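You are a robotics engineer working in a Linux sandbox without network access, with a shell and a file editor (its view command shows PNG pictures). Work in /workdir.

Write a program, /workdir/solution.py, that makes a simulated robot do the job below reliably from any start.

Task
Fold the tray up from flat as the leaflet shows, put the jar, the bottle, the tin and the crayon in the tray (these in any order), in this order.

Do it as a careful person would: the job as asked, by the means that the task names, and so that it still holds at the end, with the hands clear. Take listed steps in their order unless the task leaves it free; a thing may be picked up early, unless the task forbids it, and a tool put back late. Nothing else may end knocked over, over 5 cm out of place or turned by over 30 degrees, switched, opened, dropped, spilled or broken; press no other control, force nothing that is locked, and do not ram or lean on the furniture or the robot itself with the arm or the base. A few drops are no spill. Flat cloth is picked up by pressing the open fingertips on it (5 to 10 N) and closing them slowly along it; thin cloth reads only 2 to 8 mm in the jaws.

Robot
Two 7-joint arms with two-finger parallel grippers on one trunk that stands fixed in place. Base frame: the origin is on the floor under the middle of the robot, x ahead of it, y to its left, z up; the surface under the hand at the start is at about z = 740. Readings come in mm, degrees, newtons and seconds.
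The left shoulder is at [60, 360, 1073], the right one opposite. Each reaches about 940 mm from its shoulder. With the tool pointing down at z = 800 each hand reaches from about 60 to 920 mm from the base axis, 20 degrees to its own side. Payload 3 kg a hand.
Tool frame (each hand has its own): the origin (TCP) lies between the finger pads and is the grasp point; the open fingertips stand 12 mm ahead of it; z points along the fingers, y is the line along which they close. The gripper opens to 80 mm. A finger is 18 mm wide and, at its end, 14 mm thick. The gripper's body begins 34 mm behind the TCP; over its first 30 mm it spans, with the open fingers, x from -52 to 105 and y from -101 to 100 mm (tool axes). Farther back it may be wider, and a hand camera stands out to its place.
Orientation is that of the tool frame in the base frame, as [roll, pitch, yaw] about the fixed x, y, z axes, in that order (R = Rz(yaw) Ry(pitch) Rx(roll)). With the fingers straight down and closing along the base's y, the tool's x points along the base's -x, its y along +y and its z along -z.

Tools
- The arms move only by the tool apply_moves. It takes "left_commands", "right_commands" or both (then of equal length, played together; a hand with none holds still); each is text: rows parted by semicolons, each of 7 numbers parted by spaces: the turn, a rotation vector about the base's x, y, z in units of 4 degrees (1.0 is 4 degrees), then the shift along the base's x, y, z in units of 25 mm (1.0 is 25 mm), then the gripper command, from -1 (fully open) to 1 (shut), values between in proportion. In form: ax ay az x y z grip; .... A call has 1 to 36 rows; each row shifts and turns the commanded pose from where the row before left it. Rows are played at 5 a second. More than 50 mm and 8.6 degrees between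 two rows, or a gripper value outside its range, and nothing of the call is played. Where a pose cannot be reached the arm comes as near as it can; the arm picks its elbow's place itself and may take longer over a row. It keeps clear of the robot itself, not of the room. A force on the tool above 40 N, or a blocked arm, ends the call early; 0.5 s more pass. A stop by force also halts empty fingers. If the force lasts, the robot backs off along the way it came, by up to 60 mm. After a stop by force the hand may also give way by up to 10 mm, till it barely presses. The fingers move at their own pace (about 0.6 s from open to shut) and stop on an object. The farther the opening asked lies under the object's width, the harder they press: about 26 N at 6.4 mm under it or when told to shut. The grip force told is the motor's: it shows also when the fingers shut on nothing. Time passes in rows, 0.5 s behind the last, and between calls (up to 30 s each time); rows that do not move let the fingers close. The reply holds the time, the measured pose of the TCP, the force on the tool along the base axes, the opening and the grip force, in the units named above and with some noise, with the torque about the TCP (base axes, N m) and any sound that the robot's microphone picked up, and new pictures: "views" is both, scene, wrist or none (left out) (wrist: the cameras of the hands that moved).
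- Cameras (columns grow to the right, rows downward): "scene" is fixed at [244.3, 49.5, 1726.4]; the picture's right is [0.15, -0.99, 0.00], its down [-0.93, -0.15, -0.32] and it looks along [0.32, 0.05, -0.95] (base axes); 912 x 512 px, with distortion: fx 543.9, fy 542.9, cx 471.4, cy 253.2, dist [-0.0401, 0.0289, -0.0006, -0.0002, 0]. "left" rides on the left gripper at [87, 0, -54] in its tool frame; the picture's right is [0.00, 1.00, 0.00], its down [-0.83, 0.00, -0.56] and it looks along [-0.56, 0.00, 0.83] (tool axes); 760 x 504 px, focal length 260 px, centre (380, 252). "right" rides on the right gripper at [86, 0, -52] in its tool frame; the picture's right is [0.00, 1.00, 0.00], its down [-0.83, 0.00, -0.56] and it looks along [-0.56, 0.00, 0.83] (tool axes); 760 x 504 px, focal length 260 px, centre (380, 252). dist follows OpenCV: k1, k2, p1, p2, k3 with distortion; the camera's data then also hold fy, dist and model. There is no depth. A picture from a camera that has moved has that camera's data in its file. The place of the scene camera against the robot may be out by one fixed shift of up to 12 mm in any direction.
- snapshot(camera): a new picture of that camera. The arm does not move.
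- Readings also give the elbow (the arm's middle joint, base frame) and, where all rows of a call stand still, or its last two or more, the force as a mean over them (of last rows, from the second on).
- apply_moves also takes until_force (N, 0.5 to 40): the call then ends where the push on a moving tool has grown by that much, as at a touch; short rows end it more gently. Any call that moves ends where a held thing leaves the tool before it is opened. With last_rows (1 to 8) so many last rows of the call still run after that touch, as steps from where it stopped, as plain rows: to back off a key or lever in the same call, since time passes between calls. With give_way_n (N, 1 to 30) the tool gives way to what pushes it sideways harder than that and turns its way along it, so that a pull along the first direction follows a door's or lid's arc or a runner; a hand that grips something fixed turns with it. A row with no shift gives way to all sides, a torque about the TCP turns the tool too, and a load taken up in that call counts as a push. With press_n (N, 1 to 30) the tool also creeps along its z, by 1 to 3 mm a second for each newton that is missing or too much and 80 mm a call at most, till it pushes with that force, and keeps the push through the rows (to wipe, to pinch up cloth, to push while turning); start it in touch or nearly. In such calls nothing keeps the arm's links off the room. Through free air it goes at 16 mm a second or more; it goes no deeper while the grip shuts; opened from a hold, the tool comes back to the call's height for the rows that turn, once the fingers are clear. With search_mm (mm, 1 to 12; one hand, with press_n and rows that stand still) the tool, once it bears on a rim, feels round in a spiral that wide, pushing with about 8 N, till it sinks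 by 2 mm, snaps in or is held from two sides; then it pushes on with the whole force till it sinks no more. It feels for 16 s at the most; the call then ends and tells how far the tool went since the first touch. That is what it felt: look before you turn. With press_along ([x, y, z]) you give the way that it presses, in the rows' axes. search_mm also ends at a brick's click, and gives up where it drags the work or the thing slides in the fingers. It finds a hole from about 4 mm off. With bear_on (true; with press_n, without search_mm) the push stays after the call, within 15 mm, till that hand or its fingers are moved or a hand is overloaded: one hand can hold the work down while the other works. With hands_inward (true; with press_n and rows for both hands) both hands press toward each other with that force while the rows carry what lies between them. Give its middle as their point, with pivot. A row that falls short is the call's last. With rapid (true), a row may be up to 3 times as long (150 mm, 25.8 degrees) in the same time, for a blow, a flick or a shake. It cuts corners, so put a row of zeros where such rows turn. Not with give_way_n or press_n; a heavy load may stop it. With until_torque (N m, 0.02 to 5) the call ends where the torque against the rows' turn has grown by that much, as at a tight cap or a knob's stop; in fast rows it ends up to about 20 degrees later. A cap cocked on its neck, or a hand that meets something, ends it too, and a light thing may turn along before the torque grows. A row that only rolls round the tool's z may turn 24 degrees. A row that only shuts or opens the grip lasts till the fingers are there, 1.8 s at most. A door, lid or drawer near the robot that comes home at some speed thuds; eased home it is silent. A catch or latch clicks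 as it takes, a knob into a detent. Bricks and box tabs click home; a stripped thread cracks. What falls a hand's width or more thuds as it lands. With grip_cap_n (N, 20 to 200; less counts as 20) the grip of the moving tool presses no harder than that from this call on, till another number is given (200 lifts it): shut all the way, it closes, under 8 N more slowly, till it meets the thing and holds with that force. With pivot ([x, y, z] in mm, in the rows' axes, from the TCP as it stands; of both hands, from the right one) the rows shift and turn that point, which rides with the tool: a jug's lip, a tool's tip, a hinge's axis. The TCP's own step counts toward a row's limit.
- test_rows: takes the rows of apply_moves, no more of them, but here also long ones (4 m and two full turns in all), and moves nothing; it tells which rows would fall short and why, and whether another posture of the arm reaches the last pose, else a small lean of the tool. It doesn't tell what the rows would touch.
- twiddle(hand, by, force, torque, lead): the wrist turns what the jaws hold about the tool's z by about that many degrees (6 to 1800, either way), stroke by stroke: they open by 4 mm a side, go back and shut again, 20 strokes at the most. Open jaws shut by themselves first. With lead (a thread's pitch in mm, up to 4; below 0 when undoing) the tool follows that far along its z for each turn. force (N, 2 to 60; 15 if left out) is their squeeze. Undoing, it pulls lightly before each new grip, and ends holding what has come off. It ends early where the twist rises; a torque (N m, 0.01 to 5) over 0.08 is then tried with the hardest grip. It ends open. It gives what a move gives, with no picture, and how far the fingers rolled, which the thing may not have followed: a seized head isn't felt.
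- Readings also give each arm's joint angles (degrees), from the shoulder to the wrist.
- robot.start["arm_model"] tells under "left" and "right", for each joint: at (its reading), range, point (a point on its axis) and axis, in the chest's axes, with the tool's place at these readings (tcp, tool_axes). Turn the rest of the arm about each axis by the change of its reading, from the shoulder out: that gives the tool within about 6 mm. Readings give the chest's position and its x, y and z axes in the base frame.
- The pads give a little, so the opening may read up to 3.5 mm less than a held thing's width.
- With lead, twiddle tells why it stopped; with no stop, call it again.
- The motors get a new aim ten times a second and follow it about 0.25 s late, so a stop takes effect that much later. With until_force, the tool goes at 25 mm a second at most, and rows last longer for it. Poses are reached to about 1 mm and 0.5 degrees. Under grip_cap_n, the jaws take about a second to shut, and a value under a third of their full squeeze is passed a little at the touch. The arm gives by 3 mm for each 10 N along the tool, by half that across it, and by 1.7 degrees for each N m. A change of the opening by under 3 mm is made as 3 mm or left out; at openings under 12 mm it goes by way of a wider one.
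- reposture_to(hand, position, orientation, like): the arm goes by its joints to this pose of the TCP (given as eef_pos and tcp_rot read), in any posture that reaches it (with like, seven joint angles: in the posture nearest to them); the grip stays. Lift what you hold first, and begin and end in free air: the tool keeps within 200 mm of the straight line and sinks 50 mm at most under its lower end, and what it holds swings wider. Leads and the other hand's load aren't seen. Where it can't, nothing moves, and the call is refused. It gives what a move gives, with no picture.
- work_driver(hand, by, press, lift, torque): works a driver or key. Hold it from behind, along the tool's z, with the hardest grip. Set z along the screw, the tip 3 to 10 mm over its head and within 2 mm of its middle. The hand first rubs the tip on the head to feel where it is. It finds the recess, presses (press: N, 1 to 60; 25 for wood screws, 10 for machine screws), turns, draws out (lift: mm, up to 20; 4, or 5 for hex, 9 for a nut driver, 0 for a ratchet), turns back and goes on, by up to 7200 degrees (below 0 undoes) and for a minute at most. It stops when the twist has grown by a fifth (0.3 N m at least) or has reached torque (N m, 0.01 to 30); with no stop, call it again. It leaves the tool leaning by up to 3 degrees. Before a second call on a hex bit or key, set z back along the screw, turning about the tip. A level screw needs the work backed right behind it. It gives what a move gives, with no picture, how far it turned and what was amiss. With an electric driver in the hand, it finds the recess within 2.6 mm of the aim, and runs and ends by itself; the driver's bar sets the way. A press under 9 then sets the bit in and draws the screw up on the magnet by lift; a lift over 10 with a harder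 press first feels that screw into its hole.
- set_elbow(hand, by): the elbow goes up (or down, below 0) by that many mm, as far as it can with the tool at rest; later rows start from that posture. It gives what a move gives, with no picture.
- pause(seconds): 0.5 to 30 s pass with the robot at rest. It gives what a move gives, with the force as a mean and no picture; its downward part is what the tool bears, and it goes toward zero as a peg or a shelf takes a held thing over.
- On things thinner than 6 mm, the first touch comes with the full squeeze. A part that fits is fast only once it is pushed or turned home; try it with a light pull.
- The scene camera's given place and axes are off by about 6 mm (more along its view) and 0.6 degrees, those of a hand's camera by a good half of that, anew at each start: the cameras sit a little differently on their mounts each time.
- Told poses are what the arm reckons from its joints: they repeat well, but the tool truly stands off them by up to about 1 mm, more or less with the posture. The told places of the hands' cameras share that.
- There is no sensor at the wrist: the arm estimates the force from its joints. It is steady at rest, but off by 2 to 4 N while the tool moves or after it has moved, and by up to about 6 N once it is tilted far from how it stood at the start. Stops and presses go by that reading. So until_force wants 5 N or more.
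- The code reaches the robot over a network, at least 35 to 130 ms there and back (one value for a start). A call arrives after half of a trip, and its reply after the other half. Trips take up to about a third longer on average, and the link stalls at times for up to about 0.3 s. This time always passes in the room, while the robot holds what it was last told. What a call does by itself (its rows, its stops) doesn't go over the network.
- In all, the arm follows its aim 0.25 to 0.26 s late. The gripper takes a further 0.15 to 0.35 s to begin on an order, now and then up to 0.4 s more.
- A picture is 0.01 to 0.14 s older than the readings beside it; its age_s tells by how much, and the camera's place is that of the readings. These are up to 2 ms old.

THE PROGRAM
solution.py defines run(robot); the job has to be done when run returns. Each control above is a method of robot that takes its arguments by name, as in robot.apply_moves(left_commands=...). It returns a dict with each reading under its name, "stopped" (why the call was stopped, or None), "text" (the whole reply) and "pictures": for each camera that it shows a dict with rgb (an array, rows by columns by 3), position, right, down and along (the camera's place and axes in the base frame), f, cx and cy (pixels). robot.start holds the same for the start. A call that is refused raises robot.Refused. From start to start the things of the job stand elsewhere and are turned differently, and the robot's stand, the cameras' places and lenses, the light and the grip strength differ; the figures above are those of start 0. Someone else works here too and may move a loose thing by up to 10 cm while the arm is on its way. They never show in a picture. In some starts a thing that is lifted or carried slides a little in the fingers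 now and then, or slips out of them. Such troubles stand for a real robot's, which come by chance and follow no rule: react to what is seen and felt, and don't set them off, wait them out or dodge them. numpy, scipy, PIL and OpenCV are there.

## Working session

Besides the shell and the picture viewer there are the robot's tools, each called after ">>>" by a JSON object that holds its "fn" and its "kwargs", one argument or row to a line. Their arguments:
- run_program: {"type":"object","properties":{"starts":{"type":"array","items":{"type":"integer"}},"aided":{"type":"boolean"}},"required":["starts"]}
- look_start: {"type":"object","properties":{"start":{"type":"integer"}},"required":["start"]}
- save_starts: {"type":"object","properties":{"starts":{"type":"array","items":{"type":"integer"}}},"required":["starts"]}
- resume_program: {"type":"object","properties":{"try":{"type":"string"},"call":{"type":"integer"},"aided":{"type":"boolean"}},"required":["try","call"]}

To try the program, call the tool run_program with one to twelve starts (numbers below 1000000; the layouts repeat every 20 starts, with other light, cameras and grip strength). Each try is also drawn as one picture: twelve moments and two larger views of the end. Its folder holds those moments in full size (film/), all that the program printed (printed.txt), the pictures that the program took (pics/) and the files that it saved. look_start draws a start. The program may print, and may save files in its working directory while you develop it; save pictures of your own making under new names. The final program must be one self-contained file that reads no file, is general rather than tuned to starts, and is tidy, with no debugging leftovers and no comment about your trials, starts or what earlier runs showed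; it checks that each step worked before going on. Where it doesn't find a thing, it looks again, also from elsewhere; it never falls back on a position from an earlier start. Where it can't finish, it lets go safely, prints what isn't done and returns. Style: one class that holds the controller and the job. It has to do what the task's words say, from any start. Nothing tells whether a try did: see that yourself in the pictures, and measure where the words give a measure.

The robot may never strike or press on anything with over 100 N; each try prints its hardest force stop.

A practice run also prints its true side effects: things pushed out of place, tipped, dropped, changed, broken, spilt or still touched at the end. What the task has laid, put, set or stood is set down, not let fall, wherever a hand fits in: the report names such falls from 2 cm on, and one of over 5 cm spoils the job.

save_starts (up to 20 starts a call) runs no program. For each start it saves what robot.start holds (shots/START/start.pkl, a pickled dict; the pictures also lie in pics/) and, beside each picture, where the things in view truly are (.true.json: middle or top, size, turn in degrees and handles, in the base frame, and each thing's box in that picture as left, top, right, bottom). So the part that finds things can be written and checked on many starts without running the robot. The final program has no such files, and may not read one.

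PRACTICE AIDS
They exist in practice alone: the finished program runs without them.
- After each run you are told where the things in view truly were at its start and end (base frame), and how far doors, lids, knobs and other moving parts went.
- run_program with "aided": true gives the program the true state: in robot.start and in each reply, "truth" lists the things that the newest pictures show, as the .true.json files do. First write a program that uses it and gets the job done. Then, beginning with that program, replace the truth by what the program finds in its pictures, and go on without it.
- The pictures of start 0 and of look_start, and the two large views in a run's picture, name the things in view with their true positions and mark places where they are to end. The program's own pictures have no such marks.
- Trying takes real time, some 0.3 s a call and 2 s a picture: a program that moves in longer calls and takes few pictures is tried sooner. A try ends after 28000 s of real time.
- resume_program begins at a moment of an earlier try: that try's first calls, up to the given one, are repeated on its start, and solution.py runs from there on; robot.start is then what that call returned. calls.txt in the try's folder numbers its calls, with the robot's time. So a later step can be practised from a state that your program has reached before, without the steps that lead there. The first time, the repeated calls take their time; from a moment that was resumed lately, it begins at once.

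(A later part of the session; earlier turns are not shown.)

```bash
cd /workdir && sed -n 420,1000p job.py
```

```text
        hands = list(HANDS) if calibrate else []
        doubt = np.tile([4, 4, 4, 0.4, 0.4, 0.4], len(hands))

        def misses(x, marks):
            self.mount.update(zip(hands, x[3:].reshape(-1, 6)))
            gaps = [((self.project(view, to_base(Frame(*x[:3]), p)) - edge) * normal)[good].sum(1)
                    for view, p, edge, normal, good in marks]
            return np.concatenate([*gaps, (x[:3] - frame) / 10, x[3:] / doubt])

        for reach in (9, 5, 3, 3):
            steps = np.arange(-reach, reach + 0.1, 0.5)
            marks, shown = [], 0
            for view, image in zip(views, images):
                at, normal = self.across(view, frame, stations)
                line = at[:, None] + steps[:, None] * normal[:, None]
                fall = self.sample(image, line - normal[:, None]) - self.sample(image, line + normal[:, None])
                weight = np.maximum(fall - 0.75 * fall.max(1, keepdims=True), 0) + 1e-9
                seen = self.in_sight(view, at)
                good = seen & (fall.max(1) > 5) & (abs(steps[fall.argmax(1)]) < reach)
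                marks.append((view, stations[0], at + normal * (weight @ steps / weight.sum(1))[:, None], normal, good))
                shown += seen.sum()
            x = np.concatenate([frame, *(self.mount[h] for h in hands)])
            x = least_squares(misses, x, args=(marks,), loss='cauchy', f_scale=reach / 4, x_scale='jac', max_nfev=30).x
            gaps = misses(x, marks)[:-len(x)]
            frame = Frame(*x[:3])
        return frame, np.sum(abs(gaps) < 2) / max(shown, 30)

    def panel_angle(self, view, edge_at, angles):
        """The angle at which a hinged panel's free edge, edge_at(angle), shows most clearly."""
        image = cv2.GaussianBlur(view.rgb @ PALE, (0, 0), 0.7)

        def contrast(angle):
            at, normal = self.across(view, self.tray, self.stations([edge_at(angle)]))
            fall = self.sample(image, at - 1.2 * normal) - self.sample(image, at + 1.2 * normal)
            return np.percentile(fall * self.in_sight(view, at), 30)

        return max(angles, key=contrast)

    def survey(self):
        """Find the blank and the board; views from all round also give the cameras' mounts and colours."""
        self.play({h: self.path(h, [Pose(np.array([470., 220 * h, 1030]), 0, np.zeros(2), OPEN)], 35) for h in HANDS})
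        for lean in (0, -12, 12):
            self.play({h: self.path(h, [self.pose[h]._replace(lean=np.array([lean, 0]))], 35) for h in HANDS})
            views = [self.picture(h) for h in HANDS]
            guess = self.search_outline(views, BLANK, PALE, self.tray, 280, 30)
            tray, share = self.fit_outline(views, BLANK, PALE, guess)
            if share > 0.25:
                break
        else:
            raise RuntimeError('the flat tray was not found')
        self.board = self.tray = tray
        self.stand_by(*HANDS)
        views += [self.picture(h) for h in HANDS]
        overhead = []
        for h in HANDS:
            self.hover(h, placed(tray, (-30, 110 * h, 170), -90 * h, OPEN))
            views.append(self.picture(h))
            overhead.append(self.look_down(h, tray))
            self.stand_by(h)
        self.tray, share = self.fit_outline(views + overhead, BLANK, PALE, tray, calibrate=True)
        guess = self.search_outline(overhead, BOARD, BROWN, self.tray, 120, 20)
        self.board, board_share = self.fit_outline(overhead, BOARD, BROWN, guess)
        if share < 0.4 or board_share < 0.25:
            raise RuntimeError('the tray and its board could not be measured')
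        self.near = LEFT if self.board.y > 0 else RIGHT
        self.balance(overhead)
        self.spot_things(views + overhead)

    def balance(self, views):
        bare = to_base(self.board, [(v, u, 0) for v in range(-120, 121, 20) for u in (-280, -260, 260, 280)])
        for view in views:
            pixels = self.project(view, bare)
            colour = np.median([self.sample(view.rgb[..., k], pixels) for k in range(3)], axis=1)
            self.gain[view.hand] = BOARD_COLOUR * colour[0] / colour

    def find_tray(self, h, u=0):
        """Measure where the tray is now, from over its point (0, u). Returns the picture."""
        for height, reach, turn in ((170, 28, 8), (260, 120, 40), (215, 180, 60)):
            self.stand_by(-h)
            view = self.look_down(h, to_base(self.tray, (0, u, 0)), height)
            self.stand_by(h)
            guess = self.search_outline([view], self.outline, PALE, self.tray, reach, turn)
            tray, share = self.fit_outline([view], self.outline, PALE, guess)
            if share > 0.6:
                self.tray = tray
                return view
        raise RuntimeError('the tray was not found')

    def wall_angle(self, view, side):
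        def top_edge(angle):
            v, z = [66, 1.5] + 59.5 * polar(angle) + 1.5 * polar(angle + 90)
            return np.array([(side * v, -side * 80, z), (side * v, side * 80, z)])

        return self.panel_angle(view, top_edge, np.arange(0, 110, 0.5))

    def ear_angle(self, view, h, side):
        def top_edge(angle):
            ends = [[105, 0] + r * polar(angle) + 1.5 * polar(angle + 90) for r in (8, 36)]
            return np.array([(side * (70 - n), h * u, 57 + 0.07 * n) for u, n in ends])[::side * h]

        return self.panel_angle(view, top_edge, np.arange(-20, 106, 1.))

    # ---------------------------------------------------------------- finding the things

    def colours(self, view):
        """How blue, yellow, amber, dark, grey and wooden each pixel is."""
        red, green, blue = np.log(cv2.GaussianBlur(view.rgb, (0, 0), 0.9) * self.gain[view.hand] + 6).transpose(2, 0, 1)
        cold, fresh = blue - red, green - red
        seen = self.in_sight(view, np.indices(cold.shape)[::-1].transpose(1, 2, 0))
        layers = [ramp(cold, 0.1, 0.25), ramp(fresh - 0.42 * cold, 0.06, 0.14),
                  ramp(fresh, -0.4, -0.5) * ramp(fresh, -1.1, -0.9),
                  ramp(cold + 0.4 * (np.percentile(red[seen], 70) - red), 0.2, 0.4), ramp(cold, -0.35, -0.15), 1]
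        rest = np.float32(seen)
        for k, layer in enumerate(layers):
            layers[k] = layer * rest
            rest = rest - layers[k]
        return np.stack(layers, -1)

    def floor_under(self, p):
        """Height of the table, the board or the tray's floor under the points p."""
        v, u = abs(to_frame(self.board, p)).T[:2]
        return np.where((v < BOARD_V) & (u < BOARD_U), TOP + CARD * self.over_tray(p), TABLE)

    def over_table(self, p, margin):
        v, u, _ = to_frame(self.board, p)
        return TABLE_V[0] - margin < v < TABLE_V[1] + margin and abs(u) < TABLE_U + margin

    def over_tray(self, p, margin=0):
        v, u = abs(to_frame(self.tray, p)).T[:2]
        return (v < 65 + margin) & (u < 100 + margin)

    @staticmethod
    def resting(shape, floor, x, y, heading, tilt):
        return Lie(x, y, floor + abs(polar(tilt)) @ [shape.length / 2, shape.width / 2], heading, tilt)

    def blobs(self, view, layer, near, reach):
        """Where on the table the larger patches of one colour lie."""
        _, _, stats, middles = cv2.connectedComponentsWithStats(np.uint8(layer > 0.5))
        for (*_, area), middle in zip(stats[1:], middles[1:]):
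            p = self.ground(view, middle, TOP + 20)
            area *= (np.linalg.norm(p - view.position) / view.f) ** 2
            if 40 < area < 6000 and self.over_table(p, 50) and np.hypot(*p[:2] - near[:2]) < reach:
                yield area, p

    def match(self, name, views, near, reach):
        """The lie of a thing within `reach` of `near` that explains the pictures best, or None."""
        shape = THINGS[name]
        slender = shape.length > 3 * shape.width  # then it never stands, and its colour is at its ends
        solid = np.vstack([points for points, _ in shape.parts])
        halo = solid + 7 * np.sign(np.round(solid - solid.mean(0), 3)), -np.eye(6)[shape.colour]
        parts = shape.parts + [halo]
        layers = [self.colours(view) for view in views]
        sums = [[np.cumsum(w := layer @ weights, 1) - w / 2 for _, weights in parts] for layer in layers]
        knots = ((np.arange(8) + 0.5) / 8)[:, None, None]

        def cover(lie, used):
            """For each part, its weighted colours summed over its silhouettes (by Green's rule), and their area."""
            turn = axes_of(lie).as_matrix()
            total = np.zeros((len(parts), 2))
            for i, scale in used:
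                for k, ((points, _), summed) in enumerate(zip(parts, sums[i])):
                    hull = cv2.convexHull(np.float32(self.project(views[i], points @ turn.T + lie[:3])))[:, 0]
                    step = np.roll(hull, -1, 0) - hull
                    total[k] += scale * np.array([self.sample(summed, hull + knots * step).mean(0) @ step[:, 1],
                                                  cv2.contourArea(hull)])
            return total.T

        def climb(make, trials, used):
            def loss(x):
                return -cover(make(*x), used)[0].sum()

            x = np.array(min(trials, key=loss))
            simplex = x + np.vstack([np.zeros(len(x)), 6 * np.eye(len(x))])
            best = minimize(loss, x, method='Nelder-Mead', options=dict(initial_simplex=simplex, xatol=0.3, fatol=1e9))
            return -best.fun, make(*best.x)

        def fits(p, used):
            """The best level lies about p and, where the floor has a step, the best leaning ones."""
            places = [p[:2] + step for step in product((-10, 0, 10), repeat=2)]
            trials = [(*xy + 30 * slender * polar(a), a) for xy in places for a in range(0, 360, 15)]
            floors = set(self.floor_under(p + drum(45, 0, 0)))
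            for make in (partial(self.resting, shape, floor) for floor in floors):
                yield climb(partial(make, tilt=90), trials, used)
                if not slender:
                    yield climb(partial(make, tilt=0, heading=0), places, used)
            for quarter in range(4 * (np.ptp(list(floors)) > CARD)):
                score, lie = climb(partial(self.resting, shape, min(floors)),
                                   [(*x, 50) for x in trials[::2] if x[2] // 90 == quarter], used)
                yield 0.92 * score, lie

        def rating(lie, used):
            """The share of the best possible score, in all and in the worst part."""
            scores, areas = cover(lie, used)
            most = areas * [min(max(weights), 1) for _, weights in parts]
            return min([scores.sum() / (most.sum() + 1), *(scores[most > 0] / most[most > 0] + 0.2)])

        starts, found = [], []
        for _, p in sorted((blob for view, layer in zip(views, layers)
                            for blob in self.blobs(view, layer[..., shape.colour], near, reach)), key=lambda b: -b[0]):
            used = [(i, (np.linalg.norm(p - view.position) / view.f) ** 2) for i, view in enumerate(views)
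                    if self.in_sight(view, self.project(view, p + drum(15, 0, 0))).all()]
            if used and len(starts) < 8 and all(np.linalg.norm(p - q) > 25 for q in starts):
                starts.append(p)
                used = sorted(used, key=lambda entry: entry[1])[:3]
                _, lie = max(fits(p, used))
                if self.over_table(lie[:3], 20):
                    found.append((rating(lie, used), lie))
        self.note = sorted(found)[::-1]
        share, lie = max(found, default=(0, None))
        return lie if share > 0.15 else None

    def spot_things(self, views):
        for name in THINGS:
            near, reach = (self.lies[name], 150) if name in self.lies else (self.board, 700)
            lie = self.match(name, views, np.array(near), reach)
            if lie:
                self.lies[name] = lie

    def search_table(self, height):
        views = []
        self.stand_by(*HANDS)
        for h in HANDS:
            for v, u in ((-80, 440), (-60, 140), (-220, 180)):
                self.move(h, placed(self.board, (v, u * h, height), 0, OPEN))
                views.append(self.picture(h))
            self.stand_by(h)
        self.spot_things(views)

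    def find_thing(self, name):
        """Measure a thing from close by, and search the table when it is not there. Returns the hand for it."""
        for height in (190, 230, 270, 170):
            if name not in self.lies:
                self.search_table(height)
            if name in self.lies:
                p = np.array(self.lies.pop(name)[:3])
                h = LEFT if p[1] > 0 else RIGHT
                self.stand_by(-h)
                lie = self.match(name, [self.look_at(h, p, side) for side in (-60, 60)], p, 170)
                if lie:
                    self.lies[name] = lie
                    if np.linalg.norm(lie[:3] - p) < 35:
                        return h
        raise RuntimeError(f'the {name} was not found')

    # ---------------------------------------------------------------- moving the things

    def clearance(self, name, pose, load=()):
        """The least gap between the hand with its load and everything but the named thing."""
        fingers = [(x, side * (pose.width / 2 + y), z) for x in (-9, -3, 3, 9) for side in (-1, 1)
                   for z, thick in ((TIP, 14), (-10, 20), (-32, 26)) for y in np.linspace(0, thick, 5)]
        points = pose.p + attitude(pose.yaw, pose.lean).apply(np.vstack([BODY, fingers, *load]))
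        on_board, in_tray = to_frame(self.board, points), to_frame(self.tray, points)
        board = box_gap(on_board, (-BOARD_V, -BOARD_U, -99), (BOARD_V, BOARD_U, 0))
        leaflet = box_gap(on_board, (BOARD_V + 18, -215, -99), (400, 215, 400))
        walls = np.maximum(box_gap(in_tray, (-69, -111, -99), (69, 111, RIM)),
                           -box_gap(in_tray, (-64.5, -99.5, CARD), (64.5, 99.5, 999)))
        gaps = [points[:, 2] - TABLE, board, leaflet, walls]
        for other in self.lies.keys() - {name}:
            x, y, z = axes_of(self.lies[other]).inv().apply(points - self.lies[other][:3]).T
            gaps.append(np.maximum(np.hypot(x, y) - THINGS[other].width / 2, abs(z) - THINGS[other].length / 2))
        return np.min(gaps)

    def choose_grasp(self, h, name):
        """The plainest grasp with room for the hand. A leaning thing is taken so that it can be set down level."""
        shape, lie = THINGS[name], self.lies[name]
        axis = axes_of(lie).apply([0, 0, 1])
        if abs(axis[2]) > shape.length / np.hypot(shape.length, shape.width):
            up, tall, hold = axis * np.sign(axis[2]), shape.length, shape.hold
            ways = [(yaw, shape.width) for yaw in range(0, 360, 15)]
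        else:
            up, tall, hold = [0, 0, 1] - axis * axis[2], shape.width, min(shape.hold, shape.width / 4 + 3)
            ways = [(lie.heading + 90 * k, (shape.width, shape.length)[k % 2]) for k in range(4)]
        up = up / np.linalg.norm(up)
        p = lie[:3] + up * (hold + TIP - tall / 2)
        solid = np.vstack([drum(shape.width / 2, z, -z) for z in np.linspace(0, shape.length / 2, 5)])
        solid = axes_of(lie).apply(solid) + lie[:3]
        _, bearing = self.from_shoulder(h, p)
        choices = []
        for (yaw, span), slant in product(ways, (0, -12, 12, -20, 20, -28, 28)):
            turn = attitude(yaw, lean_of(up)) * about('y', slant)
            pose = self.pose_of(h, p, turn, min(span + 22, OPEN))
            gap = self.clearance(name, pose) if self.in_reach(h, pose) else 0
            if gap > 1.5:
                cost = abs(pose.yaw - bearing) / 40 + abs(slant) / 3 + 9 * (span > shape.width) + 2 * max(6 - gap, 0)
                choices.append((cost, Grasp(h, pose, slant, span, hold + TIP, turn.inv().apply(solid - p))))
        if not choices:
            raise RuntimeError(f'there is no room to take the {name}')
        return min(choices, key=lambda choice: choice[0])[1]

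    def pick_up(self, name):
        h = self.find_thing(name)
        grasp = self.choose_grasp(h, name)
        pose, p = grasp.pose, np.array(self.lies[name][:3])
        above = pose._replace(p=pose.p + tipped(pose.lean).apply([0, 0, 80]), width=OPEN)
        self.move(h, above._replace(p=np.r_[above.p[:2], self.pose[h].p[2]]), above)
        lie = self.match(name, [self.picture(h)], p, 170)
        if lie and np.hypot(*lie[:2] - p[:2]) > 16:
            self.lies[name] = lie
            raise RuntimeError(f'the {name} is no longer where it was')
        self.grip(h, pose.width)
        self.move(h, pose, step=5, until_force=12)
        if np.linalg.norm(self.pose[h].p - pose.p) > 5:
            raise RuntimeError(f'the hand met something on its way to the {name}')
        self.grip(h, 0)
        self.shift(h, [0, 0, 20], step=10)
        if not -6 < self.read(h, 'opening') - grasp.span < 5:
            raise RuntimeError(f'the {name} is not in the fingers')
        return grasp

    def put_down(self, name, grasp, spots):
        """Set the held thing on the first of the spots (point, hand's yaw) that has room for it."""
        h = grasp.hand
        for p, yaw in spots:
            turn = attitude(yaw, (0, 0)) * about('y', grasp.slant)
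            pose = self.pose_of(h, p + [0, 0, grasp.height + 10], turn, grasp.span + 8)
            if self.in_reach(h, pose) and self.clearance(name, pose, [grasp.load]) > 3:
                break
        else:
            raise RuntimeError(f'there is no room for the {name}')
        height = TOP + RIM + 15 + grasp.height
        try:
            self.shift(h, [0, 0, height - self.pose[h].p[2]], step=20)
            self.move(h, pose._replace(p=np.r_[pose.p[:2], height], width=0), step=20)
            left_over = self.touch_down(h, height - pose.p[2] + 12)
        finally:
            x, y, _ = self.pose[h].p
            self.lies[name] = self.lies[name]._replace(x=x, y=y)
        if left_over > 30 and self.over_tray(p):
            self.put_down(name, grasp, self.spots_aside(name, grasp))
            return
        self.grip(h, min(pose.width, OPEN))
        self.shift(h, tipped(pose.lean).apply([0, 0, 65]), step=12)
        self.rise(h)

    def in_the_way(self, name, p, top):
        """Whether a thing at p would meet the turning blank, or the hand that lifts a flap."""
        v, u, _ = to_frame(self.board, p)
        size = max(THINGS[name].width, THINGS[name].length) / 2
        return np.hypot(v - TURN_V, u) < 258 + size or (top > TOP + 8 and abs(v - TURN_V + 53) < 112 + size)

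    def spots_aside(self, name, grasp):
        """Free spots on the board and on the table in front of it, the nearest first."""
        h, spots = grasp.hand, []
        tall = np.ptp(about('y', grasp.slant).apply(grasp.load)[:, 2])
        for v, u in product((-345, -275, -10, 25, 60, 95, 130), (290, 315)):
            p = to_base(self.board, (v, u * h, 0))
            p[2] = self.floor_under(p)
            distance, _ = self.from_shoulder(h, p)
            crowding = sum(max(110 - np.hypot(*lie[:2] - p[:2]), 0) for other, lie in self.lies.items() if other != name)
            if 340 < distance < 745 and not self.in_the_way(name, p, p[2] + tall):
                spots.append((np.linalg.norm(p - self.pose[h].p) + 8 * crowding, p))
        yaws = self.board.yaw + np.array([90 * (grasp.span > THINGS[name].width), -45, 45, -90]) * -h
        return product([p for _, p in sorted(spots, key=lambda spot: spot[0])], yaws)

    def spots_in_tray(self, name, grasp):
        """The thing's own spot in the tray, then the others by their distance from it."""
        v, u, yaw = THINGS[name].spot
        spots = [(v, u), *product(range(-42, 43, 6), range(-72, 73, 6))]
        spots.sort(key=lambda spot: np.hypot(spot[0] - v, spot[1] - u))
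        return product(to_base(self.tray, [(*spot, CARD) for spot in spots]),
                       self.tray.yaw - grasp.hand * np.array([yaw, 90 - yaw]))

    def is_aside(self, name):
        lie = self.lies.get(name)
        return lie and not self.in_the_way(name, lie[:3], 2 * lie.z - self.floor_under(lie[:3]))

    def move_aside(self, name):
        if name in self.lies:
            grasp = self.pick_up(name)
            self.put_down(name, grasp, self.spots_aside(name, grasp))
        self.find_thing(name)

    def clear_the_way(self):
        self.stand_by(*HANDS)
        self.spot_things([self.picture(h) for h in HANDS])
        for name in THINGS:
            self.attempt(f'keeping the {name} out of the way', self.is_aside, self.move_aside, name, tries=6)

    def is_packed(self, name):
        lie = self.match(name, [self.find_tray(self.near)], np.array(self.tray), 130)
        if lie and self.over_tray(lie[:3]):
            self.lies[name] = lie
            return True
        return False

    def pack(self, name):
        """A thing that can only be taken at a slant or by its ends is first set where it can be taken better."""
        grasp = self.pick_up(name)
        spots = self.spots_aside if grasp.slant or grasp.span > THINGS[name].width else self.spots_in_tray
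        self.put_down(name, grasp, spots(name, grasp))

    # ---------------------------------------------------------------- moving the card

    def on_board(self, v, turn=0):
        return Frame(*to_base(self.board, (v, 0, 0))[:2], self.board.yaw + turn)

    def off_place(self, goal, u):
        """How far the tray's point (0, u) lies behind its place at the goal, and how far to the left."""
        return to_frame(goal, to_base(self.tray, (0, u, 0)))[:2] - (0, u)

    def lies_at(self, goal):
        return all((abs(self.off_place(goal, u)) < (10, 20)).all() for u in (-230, 230))

    def is_at(self, goal):
        self.find_tray(self.near)
        return self.lies_at(goal)

    def overhangs(self, goal):
        """Whether the front wall stands out over the board's edge where a finger is to go under it."""
        self.find_tray(self.near)
        v, u = self.off_place(goal, -92 * self.near)
        return -9 < v < 4 and abs(u) < 20 and abs(self.tray.yaw - goal.yaw) < 6

    def drag(self, goal):
        """Slide the flat blank with the edges of both finger pads."""
        h = self.near

        def at(frame, z):
            return placed(frame, (30, 0, z), -180 * h, OPEN, (-32, 0), (-8.5, 0, 11.8))

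        self.hover(h, at(self.tray, 100))
        self.move(h, at(self.tray, 100), at(self.tray, 8))
        self.shift(h, [0, 0, -10], step=2, until_force=8)
        self.shift(h, [0, 0, -2.5], step=1.3)
        way = 1.35 * (at(goal, 0).p - at(self.tray, 0).p)  # the card lags behind the pads
        self.move(h, at(goal, 0)._replace(p=self.pose[h].p + way), step=3)
        self.shift(h, [0, 0, 15])
        self.tray = goal

    def carry_tray(self, goal):
        """Take the tray by its front wall, lift it a little and bring it to the goal."""
        h, start = self.near, self.tray

        def at(frame, z, width):
            return placed(frame, (-67, 0, z), -90 * h, width, tip=(0, 0, 0))

        self.hover(h, at(start, 130, 50), 80)
        self.move(h, at(start, 47, 50))
        if not 0.5 < self.grip(h, 0) < 6:
            raise RuntimeError('the wall is not in the fingers')
        yaws = np.linspace(start.yaw, goal.yaw, int(abs(goal.yaw - start.yaw) / 6) + 2)
        try:
            self.shift(h, [0, 0, 10])
            self.move(h, *[at(goal._replace(yaw=yaw), 55, 0) for yaw in yaws], step=15)
            self.shift(h, [0, 0, -10], step=4)
        finally:
            yaw = self.pose[h].yaw + 90 * h
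            self.tray = Frame(*self.pose[h].p[:2] + 67 * polar(yaw), yaw)
        self.grip(h, 50)

    # ---------------------------------------------------------------- folding

    def wall_is_up(self):
        return self.wall_angle(self.find_tray(self.near), -1) > 81

    def fold_wall(self):
        """One hand holds the floor down. A finger of the other lifts the front wall and bends it far over."""
        h, holder, tray = -self.near, self.near, self.tray

        def on_floor(z):
            return placed(tray, (20, -52 * h, z), 180 * h, OPEN)

        def on_wall(angle, inset, deep):
            edge = [-66, 1.5] + (60 - inset) * polar(180 - angle) + 1.5 * polar(270 - angle)
            v, z = edge - deep * polar(180 - max(angle, 55))
            return placed(tray, (v, 92 * h, z), -180 * h, 0, (-35, 0), (8.7, 0, TIP))

        start = on_wall(0, -10, 6)
        self.hover(holder, on_floor(130), 160)
        self.hover(h, start)
        self.move(holder, on_floor(9))
        self.bear_down(holder, 28, (2, 0))
        self.move(h, start._replace(p=start.p + [0, 0, 20]), start)
        self.move(h, on_wall(0, 6, 6), step=4)
        self.move(h, *[on_wall(a, np.interp(a, [0, 50], [6, 1]), np.interp(a, [0, 20, 60, 140], [6, 10, 8, 12]))
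                       for a in np.linspace(0, 151, 25)[1:]])
        self.robot.pause(seconds=10)  # the crease takes its set
        self.move(h, *[on_wall(a, 2, 10) for a in np.linspace(151, 60, 8)[1:]])
        self.play({h: self.path(h, [self.beside(h, [-20, 0, 60])], 35),
                   holder: self.path(holder, [on_floor(12), on_floor(130)], 35)})

    def hold_tray(self, h):
        """Rest the gripper's body on the tops of both long walls."""
        self.hover(h, placed(self.tray, (0, 70 * h, 130), -90 * h, 0), 160)
        self.move(h, placed(self.tray, (0, 70 * h, 24), -90 * h, 0))
        self.bear_down(h, 14)

    def ears_are_in(self, h):
        view = self.find_tray(h, 80 * h)
        return all(65 < self.ear_angle(view, h, side) < 100 for side in (-1, 1))

    def fold_ears(self, h):
        def at(side, angle, z=28, gap=0):
            behind = polar(angle - 90)
            offset = 1.5 + gap + abs(behind) @ (10, 26 if angle < 90 else 17)
            u, inward = 42 * polar(angle) + offset * behind
            return placed(self.tray, (side * (66 + 0.18 * z - inward), h * (105 + u), z), -90 * h, 0)

        self.hold_tray(-h)
        self.hover(h, at(-1, 0, 130, 8), 130)
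        for side in (-1, 1):
            self.move(h, at(side, 0, 80, 8), at(side, 0, 28, 8))
            self.move(h, *[at(side, a) for a in np.linspace(0, 145, 16)])
            self.robot.pause(seconds=7)
            self.move(h, *[at(side, a) for a in np.linspace(145, 70, 8)[1:]], at(side, 70, 80))
        self.shift(-h, [0, 0, 12], step=4)

    def end_is_shut(self, h):
        self.find_tray(h, 80 * h)
        return h in self.shut_ends

    def roll_end(self, h):
        """Lift the flap by the corner that stands out over the board's edge, and roll it over the ears."""
        if not self.lies_at(self.on_board(TURN_V)):
            self.carry_tray(self.on_board(TURN_V))
            return
        corner = min(-53, -BOARD_V - TURN_V - 22 - self.off_place(self.on_board(TURN_V), 230 * h)[0])

        def finger(u, z, v=corner, yaw=90, lean=35, width=0):
            tip = 8.7 * polar(yaw)[1], -h * (14 + width / 2) * polar(yaw)[0], TIP
            return placed(self.tray, (v, h * u, z), yaw * h, width, (0, lean * h), tip)

        def rising(angle):
            def blend(start, end, *values):
                return np.interp(angle, (start, end), values)

            u, z = [108, 1.5] + blend(0, 30, 115, 112) * polar(angle)
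            return finger(u, z, blend(20, 75, corner, 0), blend(25, 85, 90, 0), blend(25, 60, 35, 25),
                          blend(70, 92, 0, 41))

        def on_panel(angle, radius):
            return [109, 59.5] + 7 * polar(90 + angle / 2) + radius * polar(90 + angle) + 1.5 * polar(angle)

        def tipping(angle):
            return finger(*on_panel(angle, np.interp(angle, [10, 65], [48, 42])), 0, 0, 25, 41)

        def astride(angle):
            lean = np.interp(angle, [100, 150], [25, 6])
            u, z = on_panel(angle, np.interp(angle, [65, 105, 140], [28, 29, 41]))
            width = (110.5 - u) / polar(lean)[0]
            return placed(self.tray, (0, h * u, z), 0, width, (0, lean * h), (0, -h * width / 2, TIP))

        self.hold_tray(-h)
        self.hover(h, finger(243, 120))
        self.move(h, finger(243, 15), finger(243, -5))
        self.move(h, finger(224, -5), step=4)
        self.move(h, *map(rising, np.linspace(0, 92, 19)[1:]))
        self.move(h, *map(tipping, range(15, 66, 10)), *map(astride, range(72, 137, 8)))
        self.latch(h)

    def latch(self, h):
        """Pinch the inner wall against the outer one, and press the roll down till both tabs click."""
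        def at(u, z, width):
            return placed(self.tray, (0, h * (110.5 + u) / 2, z), 0, width)

        self.move(h, at(72, 22, 38.5), at(77, 18, 33.5), step=4)
        self.shift(-h, [0, 0, 12], step=4)
        self.clicks = 0
        self.move(h, at(84, 18, 26.5), at(91, 19, 19.5), at(98, 19.5, 12.5), at(99, 19.5, 0))
        for _ in range(3):
            if self.read(h, 'opening') < 11:
                break
            self.grip(h, 24)
            self.grip(h, 0)
        self.grip(h, 9)
        outward = polar(self.from_shoulder(h, self.pose[h].p)[1])
        self.shift(h, [*-2 * outward, -13], step=1.5)
        for _ in range(4):
            if self.clicks >= 2:
                break
            self.dwell(h, 2)
        self.move(h, self.beside(h, [0, 0, -1.2])._replace(width=16))
        self.shift(h, [0, 0, -1.5])
        self.dwell(h, 1)
        if self.clicks >= 2:
            self.shut_ends.add(h)
            self.outline = np.vstack([(ROLL if end in self.shut_ends else FLAP) * [end, end, 1] for end in HANDS])
            if len(self.shut_ends) == 2:
                self.outline = np.vstack([self.outline, WALL_TOPS])
        self.move(h, at(99, 18, 30), at(99, 80, 40), step=10)
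```

```bash
cd /workdir && cat devjob.py lv.py && ls runs | tail -20
```

```text
"""Dev wrapper: prints what the program finds beside the truth (aided) and saves its views."""
import pickle, job
from job import *
np.set_printoptions(precision=1,suppress=True,linewidth=200)
SH={'tray front wall':'F','tray back wall':'B','tray left front ear':'LF','tray left back ear':'LB','tray right front ear':'RF','tray right back ear':'RB','tray left outer wall':'Lo','tray left wall top':'Lt','tray left inner wall':'Li','tray right outer wall':'Ro','tray right wall top':'Rt','tray right inner wall':'Ri'}
class Spy:
    def __init__(s,r): s.r=r; s.n=0; s.T={}; s.t=0; s.new={}
    def __getattr__(s,k):
        a=getattr(s.r,k)
        if not callable(a) or k=='Refused': return a
        def f(*x,**kw):
            try: L=a(*x,**kw)
            except s.r.Refused as e: print('   REFUSED',k,str(e)[:150]); raise
            s.n+=1; s.t=L.get('time_s',s.t)
            if L.get('truth'): s.new={t['name']:t for t in L['truth']}; s.T.update(s.new)
            return L
        return f
class Dev(Job):
    verbose=True
    def __init__(s,robot): super().__init__(Spy(robot)); s.log=[]; s.file=open('log.txt','w'); job.print=lambda *a:(print(f'#{s.robot.n}',*a),s.say('!!',f'#{s.robot.n}',*a))
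    def say(s,*a):
        print(*a,file=s.file,flush=True)
    def state(s): return {k:getattr(s,k) for k in ('pose','mount','gain','board','tray','near','outline','shut_ends','lies')}
    def attempt(s,step,*a,**k):
        n=s.robot.n; s.log.append(('state',step,n,pickle.loads(pickle.dumps(s.state()))))
        if not step.startswith('keeping'): s.say(f'#{n} t{s.robot.t:.0f} {step}')
        return super().attempt(step,*a,**k)
    def picture(s,h):
        v=super().picture(h); s.log.append(('view',s.robot.n,v._replace(rgb=np.uint8(v.rgb)),s.tray,s.outline,dict(s.robot.T))); return v
    def fit_outline(s,*a,**k):
        f,q=super().fit_outline(*a,**k); s.q=q; return f,q
    def find_tray(s,h,u=0):
        n=len(s.log)
        try: v=super().find_tray(h,u)
        finally:
            T=s.robot.T; b=to_frame(s.board,[*s.tray[:2],0]); out=f'  tray v{b[0]:.0f} u{b[1]:.0f} y{s.tray.yaw-s.board.yaw:.1f} q{s.q:.2f}'+' RETRY'*(len(s.log)-n-1)
            e=[np.array(T[n]['pivot'][:2]) for n in ('tray left outer wall','tray right outer wall') if n in s.robot.new]
            if len(e)==2:
                d=e[0]-e[1]; c=T['tray']['centre']; out+=' err %.0f %.0f %.1f '%(s.tray.x-c[0],s.tray.y-c[1],(s.tray.yaw-np.degrees(np.arctan2(d[1],d[0])))%180-90)
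            out+=' '.join(f"{SH[n]}={T[n]['now']:.0f}" for n in SH if n in T and abs(T[n]['now'])>0.9)
            if out!=getattr(s,'was',0): s.say(out)
            s.was=out
        return v
    def wall_angle(s,*a): r=super().wall_angle(*a); s.say('   wall',r); return r
    def ear_angle(s,*a): r=super().ear_angle(*a); s.say('   ear',r); return r
    def find_thing(s,name):
        h=super().find_thing(name); l=s.lies[name]; T=s.robot.T.get(name); b=to_frame(s.board,l[:3])
        s.say(f'  {name} v{b[0]:.0f} u{b[1]:.0f} z{b[2]:.0f} h{l.heading:.0f} t{l.tilt:.0f} q{s.note[0][0]:.2f}','err',np.array(l[:3])-T['centre'] if T else ''); return h
    def choose_grasp(s,h,name):
        g=super().choose_grasp(h,name); s.say(f'   grasp yaw{g.pose.yaw:.0f} lean{g.pose.lean} slant{g.slant} span{g.span}'); return g
    def touch_down(s,h,d):
        r=super().touch_down(h,d); s.say(f'   down left{r:.1f} o{s.read(h,"opening"):.1f}'); return r
    def latch(s,h):
        super().latch(h); s.say('   clicks',s.clicks)
    def run(s):
        try: super().run()
        finally: print(f'#{s.robot.n} t{s.robot.t:.0f} end'); pickle.dump(s.log,open('log.pkl','wb'))

def restore(j,run,n):
    import glob
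    L=pickle.load(open(glob.glob(f'/workdir/runs/{run}*/log.pkl')[0],'rb'))
    j.__dict__.update([l for l in L if l[0]=='state' and l[2]==n][0][3]); j.robot.n=n
def tabs(j,h,tag):
    j.robot.snapshot(camera='scene'); T=j.robot.new; out=''
    n=['tray %s %s'%('right' if h==LEFT else 'left',k) for k in ('outer wall','wall top','inner wall')]
    if not all(k in T for k in n): j.robot.snapshot(camera=HANDS[h]); T={**T,**j.robot.new}
    if all(k in T for k in n):
        a=[T[k]['now'] for k in n]; out='%.1f %.1f %.1f'%tuple(a)+' tab u%.2f z%.2f'%tuple([108,1.5]+polar(np.cumsum(a))@[58,7,58.9])
    e=to_frame(j.tray,j.read(h,'eef_pos')); c=to_frame(j.tray,j.pose[h].p); F=about('z',-j.tray.yaw).apply(j.read(h,'wrist_force')-j.F0)
    print(f'{tag:6s} at {e[0]:.1f} {h*e[1]:.1f} {e[2]-TIP:.1f} cmd {c[0]:.1f} {h*c[1]:.1f} {c[2]-TIP:.1f} F {F[0]:.0f} {h*F[1]:.0f} {F[2]:.0f} o{j.read(h,"opening"):.1f} g{j.read(h,"grasp_force"):.0f} c{j.clicks}',out)
"""lv.py run n1,n2,.. [scale] : montage of logged views nearest to call numbers, outline drawn; LAY=1 shows colour layers"""
import pickle,sys,glob,os
from job import *
PAL=np.array([[0,0,255],[255,255,0],[255,0,0],[0,0,0],[200,200,200],[0,90,0]],float)
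def load(run):
    L=pickle.load(open(glob.glob(f'runs/{run}*/log.pkl')[0],'rb'))
    V=[(n,v._replace(rgb=np.float32(v.rgb)),tr,ol,T) for k,n,v,tr,ol,T in (l for l in L if l[0]=='view')]
    S=[l[1:] for l in L if l[0]=='state']
    return V,S
def job_at(S,n):
    J=Job.__new__(Job); J.__dict__.update(pickle.loads(pickle.dumps(([s for s in S if s[1]<=n] or S[:1])[-1][2]))); return J
if __name__=='__main__':
    V,S=load(sys.argv[1]); print([v[0] for v in V]); ims=[]; sc=float(sys.argv[3]) if len(sys.argv)>3 else 1.5
    R=int(os.environ.get('R',170))
    for n in map(int,sys.argv[2].split(',')):
        m,v,tr,ol,T=min(V,key=lambda v:abs(v[0]-n)); J=job_at(S,m)
        c=J.project(v,to_base(tr,(0,0,20))) if 'FULL' not in os.environ else v.centre
        for im in [v.rgb]+([J.colours(v)@PAL] if 'LAY' in os.environ else []):
            im=cv2.resize(cv2.getRectSubPix(np.uint8(np.clip(im,0,255)),(2*R,int(1.4*R)),tuple(map(float,c))),None,fx=sc,fy=sc,interpolation=cv2.INTER_CUBIC)
            cv2.putText(im,str(m),(3,14),0,0.5,(255,0,0),1); ims.append(im)
    cols=int(os.environ.get('COLS',min(len(ims),4 if 'LAY' in os.environ else 3)))
    while len(ims)%cols: ims.append(ims[0]*0)
    cv2.imwrite('tmp/m.jpg',np.vstack([np.hstack(ims[i:i+cols]) for i in range(0,len(ims),cols)])[...,::-1])
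032_start0
033_start0
034_start0
035_start0
036_start0
037_start0
038_start22
038_start26
038_start27
038_start33
039_start0
039_start26
040_start13
040_start2
040_start7
040_start8
040_start9
041_start9
042_start2
043_start9
```

```bash
cd /workdir && sed -n 1000,1100p job.py; echo ------; sed -n '/def latch/,$p' job.py | tail -75; cat solution.py; cat runs/040_start7/log.txt
```

```text
    def fold(self):
        self.clear_the_way()
        self.attempt('drawing the blank to the edge', self.overhangs, self.drag, self.on_board(-62), tries=5)
        self.outline = FLAPS
        self.attempt('folding the first long wall', self.wall_is_up, self.fold_wall)
        self.clear_the_way()
        self.attempt('turning the blank round', self.is_at, self.carry_tray, self.on_board(TURN_V, 180 * self.near),
                     tries=5)
        self.tray = self.tray._replace(yaw=self.tray.yaw - 180 * self.near)
        self.attempt('folding the second long wall', self.wall_is_up, self.fold_wall)
        for h, side in HANDS.items():
            self.attempt(f'folding the {side} ears', self.ears_are_in, self.fold_ears, h)
        self.clear_the_way()
        for h, side in HANDS.items():
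            self.attempt(f'closing the {side} end', self.end_is_shut, self.roll_end, h)
        self.attempt('setting the tray back on the board', self.is_at, self.carry_tray, self.on_board(PACK_V))

    # ---------------------------------------------------------------- the job

    def attempt(self, step, done, act, *arguments, tries=3):
        """Look, and act till the look shows that the step is done."""
        for left in range(tries, -1, -1):
            try:
                if done(*arguments):
                    return
                if left:
                    act(*arguments)
            except RuntimeError as trouble:
                print(f'While {step}: {trouble}')
                self.let_go()
        raise RuntimeError(f'{step} did not succeed')

    def run(self):
        to_do = ['folding the tray', *(f'putting the {name} in the tray' for name in THINGS)]
        try:
            self.survey()
            self.fold()
            to_do.pop(0)
            for name, step in zip(THINGS, list(to_do)):
                self.attempt(step, self.is_packed, self.pack, name, tries=7)
                to_do.remove(step)
            self.stand_by(*HANDS)
            print('The tray is folded and holds all four things.')
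        except RuntimeError as trouble:
            self.let_go()
            print(f'Stopped, as {trouble}. Not done: {", ".join(to_do)}.')


def run(robot):
    Job(robot).run()
------
        self.shift(-h, [0, 0, 12], step=4)
        self.clicks = 0
        self.move(h, at(84, 18, 26.5), at(91, 19, 19.5), at(98, 19.5, 12.5), at(99, 19.5, 0))
        for _ in range(3):
            if self.read(h, 'opening') < 11:
                break
            self.grip(h, 24)
            self.grip(h, 0)
        self.grip(h, 9)
        outward = polar(self.from_shoulder(h, self.pose[h].p)[1])
        self.shift(h, [*-2 * outward, -13], step=1.5)
        for _ in range(4):
            if self.clicks >= 2:
                break
            self.dwell(h, 2)
        self.move(h, self.beside(h, [0, 0, -1.2])._replace(width=16))
        self.shift(h, [0, 0, -1.5])
        self.dwell(h, 1)
        if self.clicks >= 2:
            self.shut_ends.add(h)
            self.outline = np.vstack([(ROLL if end in self.shut_ends else FLAP) * [end, end, 1] for end in HANDS])
            if len(self.shut_ends) == 2:
                self.outline = np.vstack([self.outline, WALL_TOPS])
        self.move(h, at(99, 18, 30), at(99, 80, 40), step=10)

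    def fold(self):
        self.clear_the_way()
        self.attempt('drawing the blank to the edge', self.overhangs, self.drag, self.on_board(-62), tries=5)
        self.outline = FLAPS
        self.attempt('folding the first long wall', self.wall_is_up, self.fold_wall)
        self.clear_the_way()
        self.attempt('turning the blank round', self.is_at, self.carry_tray, self.on_board(TURN_V, 180 * self.near),
                     tries=5)
        self.tray = self.tray._replace(yaw=self.tray.yaw - 180 * self.near)
        self.attempt('folding the second long wall', self.wall_is_up, self.fold_wall)
        for h, side in HANDS.items():
            self.attempt(f'folding the {side} ears', self.ears_are_in, self.fold_ears, h)
        self.clear_the_way()
        for h, side in HANDS.items():
            self.attempt(f'closing the {side} end', self.end_is_shut, self.roll_end, h)
        self.attempt('setting the tray back on the board', self.is_at, self.carry_tray, self.on_board(PACK_V))

    # ---------------------------------------------------------------- the job

    def attempt(self, step, done, act, *arguments, tries=3):
        """Look, and act till the look shows that the step is done."""
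        for left in range(tries, -1, -1):
            try:
                if done(*arguments):
                    return
                if left:
                    act(*arguments)
            except RuntimeError as trouble:
                print(f'While {step}: {trouble}')
                self.let_go()
        raise RuntimeError(f'{step} did not succeed')

    def run(self):
        to_do = ['folding the tray', *(f'putting the {name} in the tray' for name in THINGS)]
        try:
            self.survey()
            self.fold()
            to_do.pop(0)
            for name, step in zip(THINGS, list(to_do)):
                self.attempt(step, self.is_packed, self.pack, name, tries=7)
                to_do.remove(step)
            self.stand_by(*HANDS)
            print('The tray is folded and holds all four things.')
        except RuntimeError as trouble:
            self.let_go()
            print(f'Stopped, as {trouble}. Not done: {", ".join(to_do)}.')


def run(robot):
    Job(robot).run()
import sys; sys.path.insert(0,'/workdir')
from devjob import *
class D(Dev):
    def latch(s,h):
        at=lambda u,z,w: placed(s.tray,(0,h*(110.5+u)/2,z),0,w)
        s.F0=s.read(h,'wrist_force'); t=lambda tag: tabs(s,h,tag)
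        s.move(h,at(72,22,38.5),at(77,18,33.5),step=4)
        s.shift(-h,[0,0,12],step=4); s.clicks=0
        s.move(h,at(84,18,26.5),at(91,19,19.5),at(98,19.5,12.5),at(99,19.5,0)); t('pinch')
        for w in (8.6,9,9.4,9.8):
            out=[]
            for _ in range(8):
                s.grip(h,0); o=s.grip(h,w); g=s.read(h,'grasp_force'); s.dwell(h,1.6)
                out.append('%.1f/%.0f>%.1f/%.0f'%(o,g,s.read(h,'opening'),s.read(h,'grasp_force')))
            print(w,*out); t('')
def run(robot):
    j=D(robot); run,n,h=('040_start9',221,LEFT)
    restore(j,run,n); j.find_tray(h,80*h); j.roll_end(h)
  tin v-93 u324 z12 h0 t0 q0.66 err [-0.6 -0.2  0. ]
   grasp yaw0 lean[-0. -0.] slant0 span50
   down left0.0 o49.1
  tin v-10 u315 z12 h0 t0 q0.66 err [-1.   0.5  0. ]
#60 t95 drawing the blank to the edge
  tray v-25 u-0 y-0.1 q1.00 err -0 -0 -0.1 
  tray v-61 u-2 y0.4 q1.00 err -0 1 0.2 
#77 t126 folding the first long wall
  tray v-61 u-2 y0.5 q1.00 err -0 1 0.2 
   wall 0.0
  tray v-61 u-2 y0.8 q1.00 err -1 1 -0.2 F=86 LF=-9 RF=-9
   wall 84.5
#109 t190 turning the blank round
  tray v-140 u2 y179.7 q1.00 err -1 2 -0.1 F=86 LF=-9 RF=-9 RB=1
#129 t232 folding the second long wall
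  tray v-140 u2 y-0.3 q0.96 err -0 2 -0.1 F=86 LF=-9 RF=-9 RB=1
   wall 0.0
  tray v-139 u1 y0.2 q1.00 err 0 0 -0.1 F=86 B=86 LF=-9 LB=-9 RF=-9 RB=-9
   wall 84.5
#155 t290 folding the left ears
  tray v-139 u0 y0.2 q1.00 err -0 -0 -0.1 F=86 B=86 LF=-9 LB=-9 RF=-9 RB=-9
   ear -11.0
  tray v-139 u-1 y0.1 q1.00 err -0 -1 -0.1 F=86 B=84 LF=-9 LB=-9 RF=88 RB=86
   ear 85.0
   ear 87.0
#186 t361 folding the right ears
  tray v-140 u1 y0.1 q0.85 err -0 1 -0.2 F=86 B=84 LF=-9 LB=-9 RF=88 RB=86
   ear -15.0
  tray v-140 u1 y0.2 q0.87 err -1 1 -0.1 F=86 B=83 LF=87 LB=87 RF=88 RB=86
   ear 84.0
   ear 87.0
#223 t436 closing the left end
  tray v-140 u0 y0.2 q1.00 err -0 0 -0.1 F=86 B=83 LF=87 LB=87 RF=88 RB=86
   clicks 2
  tray v-139 u0 y0.3 q1.00 err -0 -0 -0.2 F=88 B=88 LF=86 LB=86 RF=90 RB=90 Ro=90 Rt=90 Ri=90
#257 t506 closing the right end
  tray v-139 u2 y0.4 q1.00 err -1 2 -0.1 F=88 B=88 LF=86 LB=86 RF=90 RB=90 Ro=90 Rt=90 Ri=90
   clicks 2
  tray v-137 u3 y-0.1 q1.00 err -0 2 -0.3 F=89 B=89 LF=90 LB=90 RF=90 RB=90 Lo=90 Lt=90 Li=89 Ro=90 Rt=89 Ri=90
#294 t578 setting the tray back on the board
  tray v-137 u1 y0.1 q0.99 err -0 0 -0.2 F=89 B=89 LF=90 LB=90 RF=90 RB=90 Lo=90 Lt=90 Li=89 Ro=90 Rt=89 Ri=90
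  tray v-95 u1 y0.1 q1.00 err 0 1 -0.2 F=89 B=90 LF=90 LB=90 RF=90 RB=90 Lo=90 Lt=90 Li=89 Ro=90 Rt=89 Ri=90
#314 t608 putting the crayon in the tray
  crayon v-138 u-366 z-9 h171 t90 q0.46 err [-1.6  0.3  0. ]
   grasp yaw81 lean[ 0. -0.] slant0 span70
   down left0.0 o69.3
  crayon v-10 u-316 z9 h180 t90 q0.47 err [0.4 0.5 0. ]
   grasp yaw-0 lean[ 0. -0.] slant0 span18
   down left4.1 o17.2
  tray v-95 u1 y0.1 q1.00 err 0 -0 -0.2 F=90 B=90 LF=90 LB=90 RF=90 RB=90 Lo=90 Lt=90 Li=89 Ro=90 Rt=89 Ri=90
#375 t706 putting the tin in the tray
  tray v-95 u1 y0.1 q1.00 err 0 0 -0.2 F=90 B=90 LF=90 LB=90 RF=90 RB=90 Lo=90 Lt=90 Li=89 Ro=90 Rt=89 Ri=90
  tin v-9 u315 z12 h0 t0 q0.64 err [-0.8  0.5  0. ]
   grasp yaw0 lean[-0. -0.] slant0 span50
   down left0.0 o49.0
  tray v-95 u1 y0.2 q1.00 err -0 0 -0.1 F=90 B=90 LF=90 LB=90 RF=90 RB=90 Lo=90 Lt=90 Li=89 Ro=90 Rt=90 Ri=90
#407 t760 putting the bottle in the tray
  bottle v85 u-327 z26 h0 t0 q0.34 err [-2.6  0.7  0. ]
   grasp yaw15 lean[-0. -0.] slant0 span33
   down left0.0 o31.6
  tray v-95 u1 y0.2 q1.00 err 0 0 -0.1 F=90 B=90 LF=90 LB=90 RF=90 RB=90 Lo=90 Lt=90 Li=89 Ro=90 Rt=90 Ri=90
#438 t813 putting the jar in the tray
  jar v59 u401 z4 h87 t90 q0.67 err [ 1.5 -1.   1.5]
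   grasp yaw87 lean[-0. -0.] slant0 span45
   down left0.0 o42.0
  tray v-95 u1 y0.1 q1.00 err 0 0 -0.1 F=90 B=90 LF=90 LB=90 RF=90 RB=90 Lo=90 Lt=90 Li=89 Ro=90 Rt=90 Ri=90
!! #471 The tray is folded and holds all four things.
```

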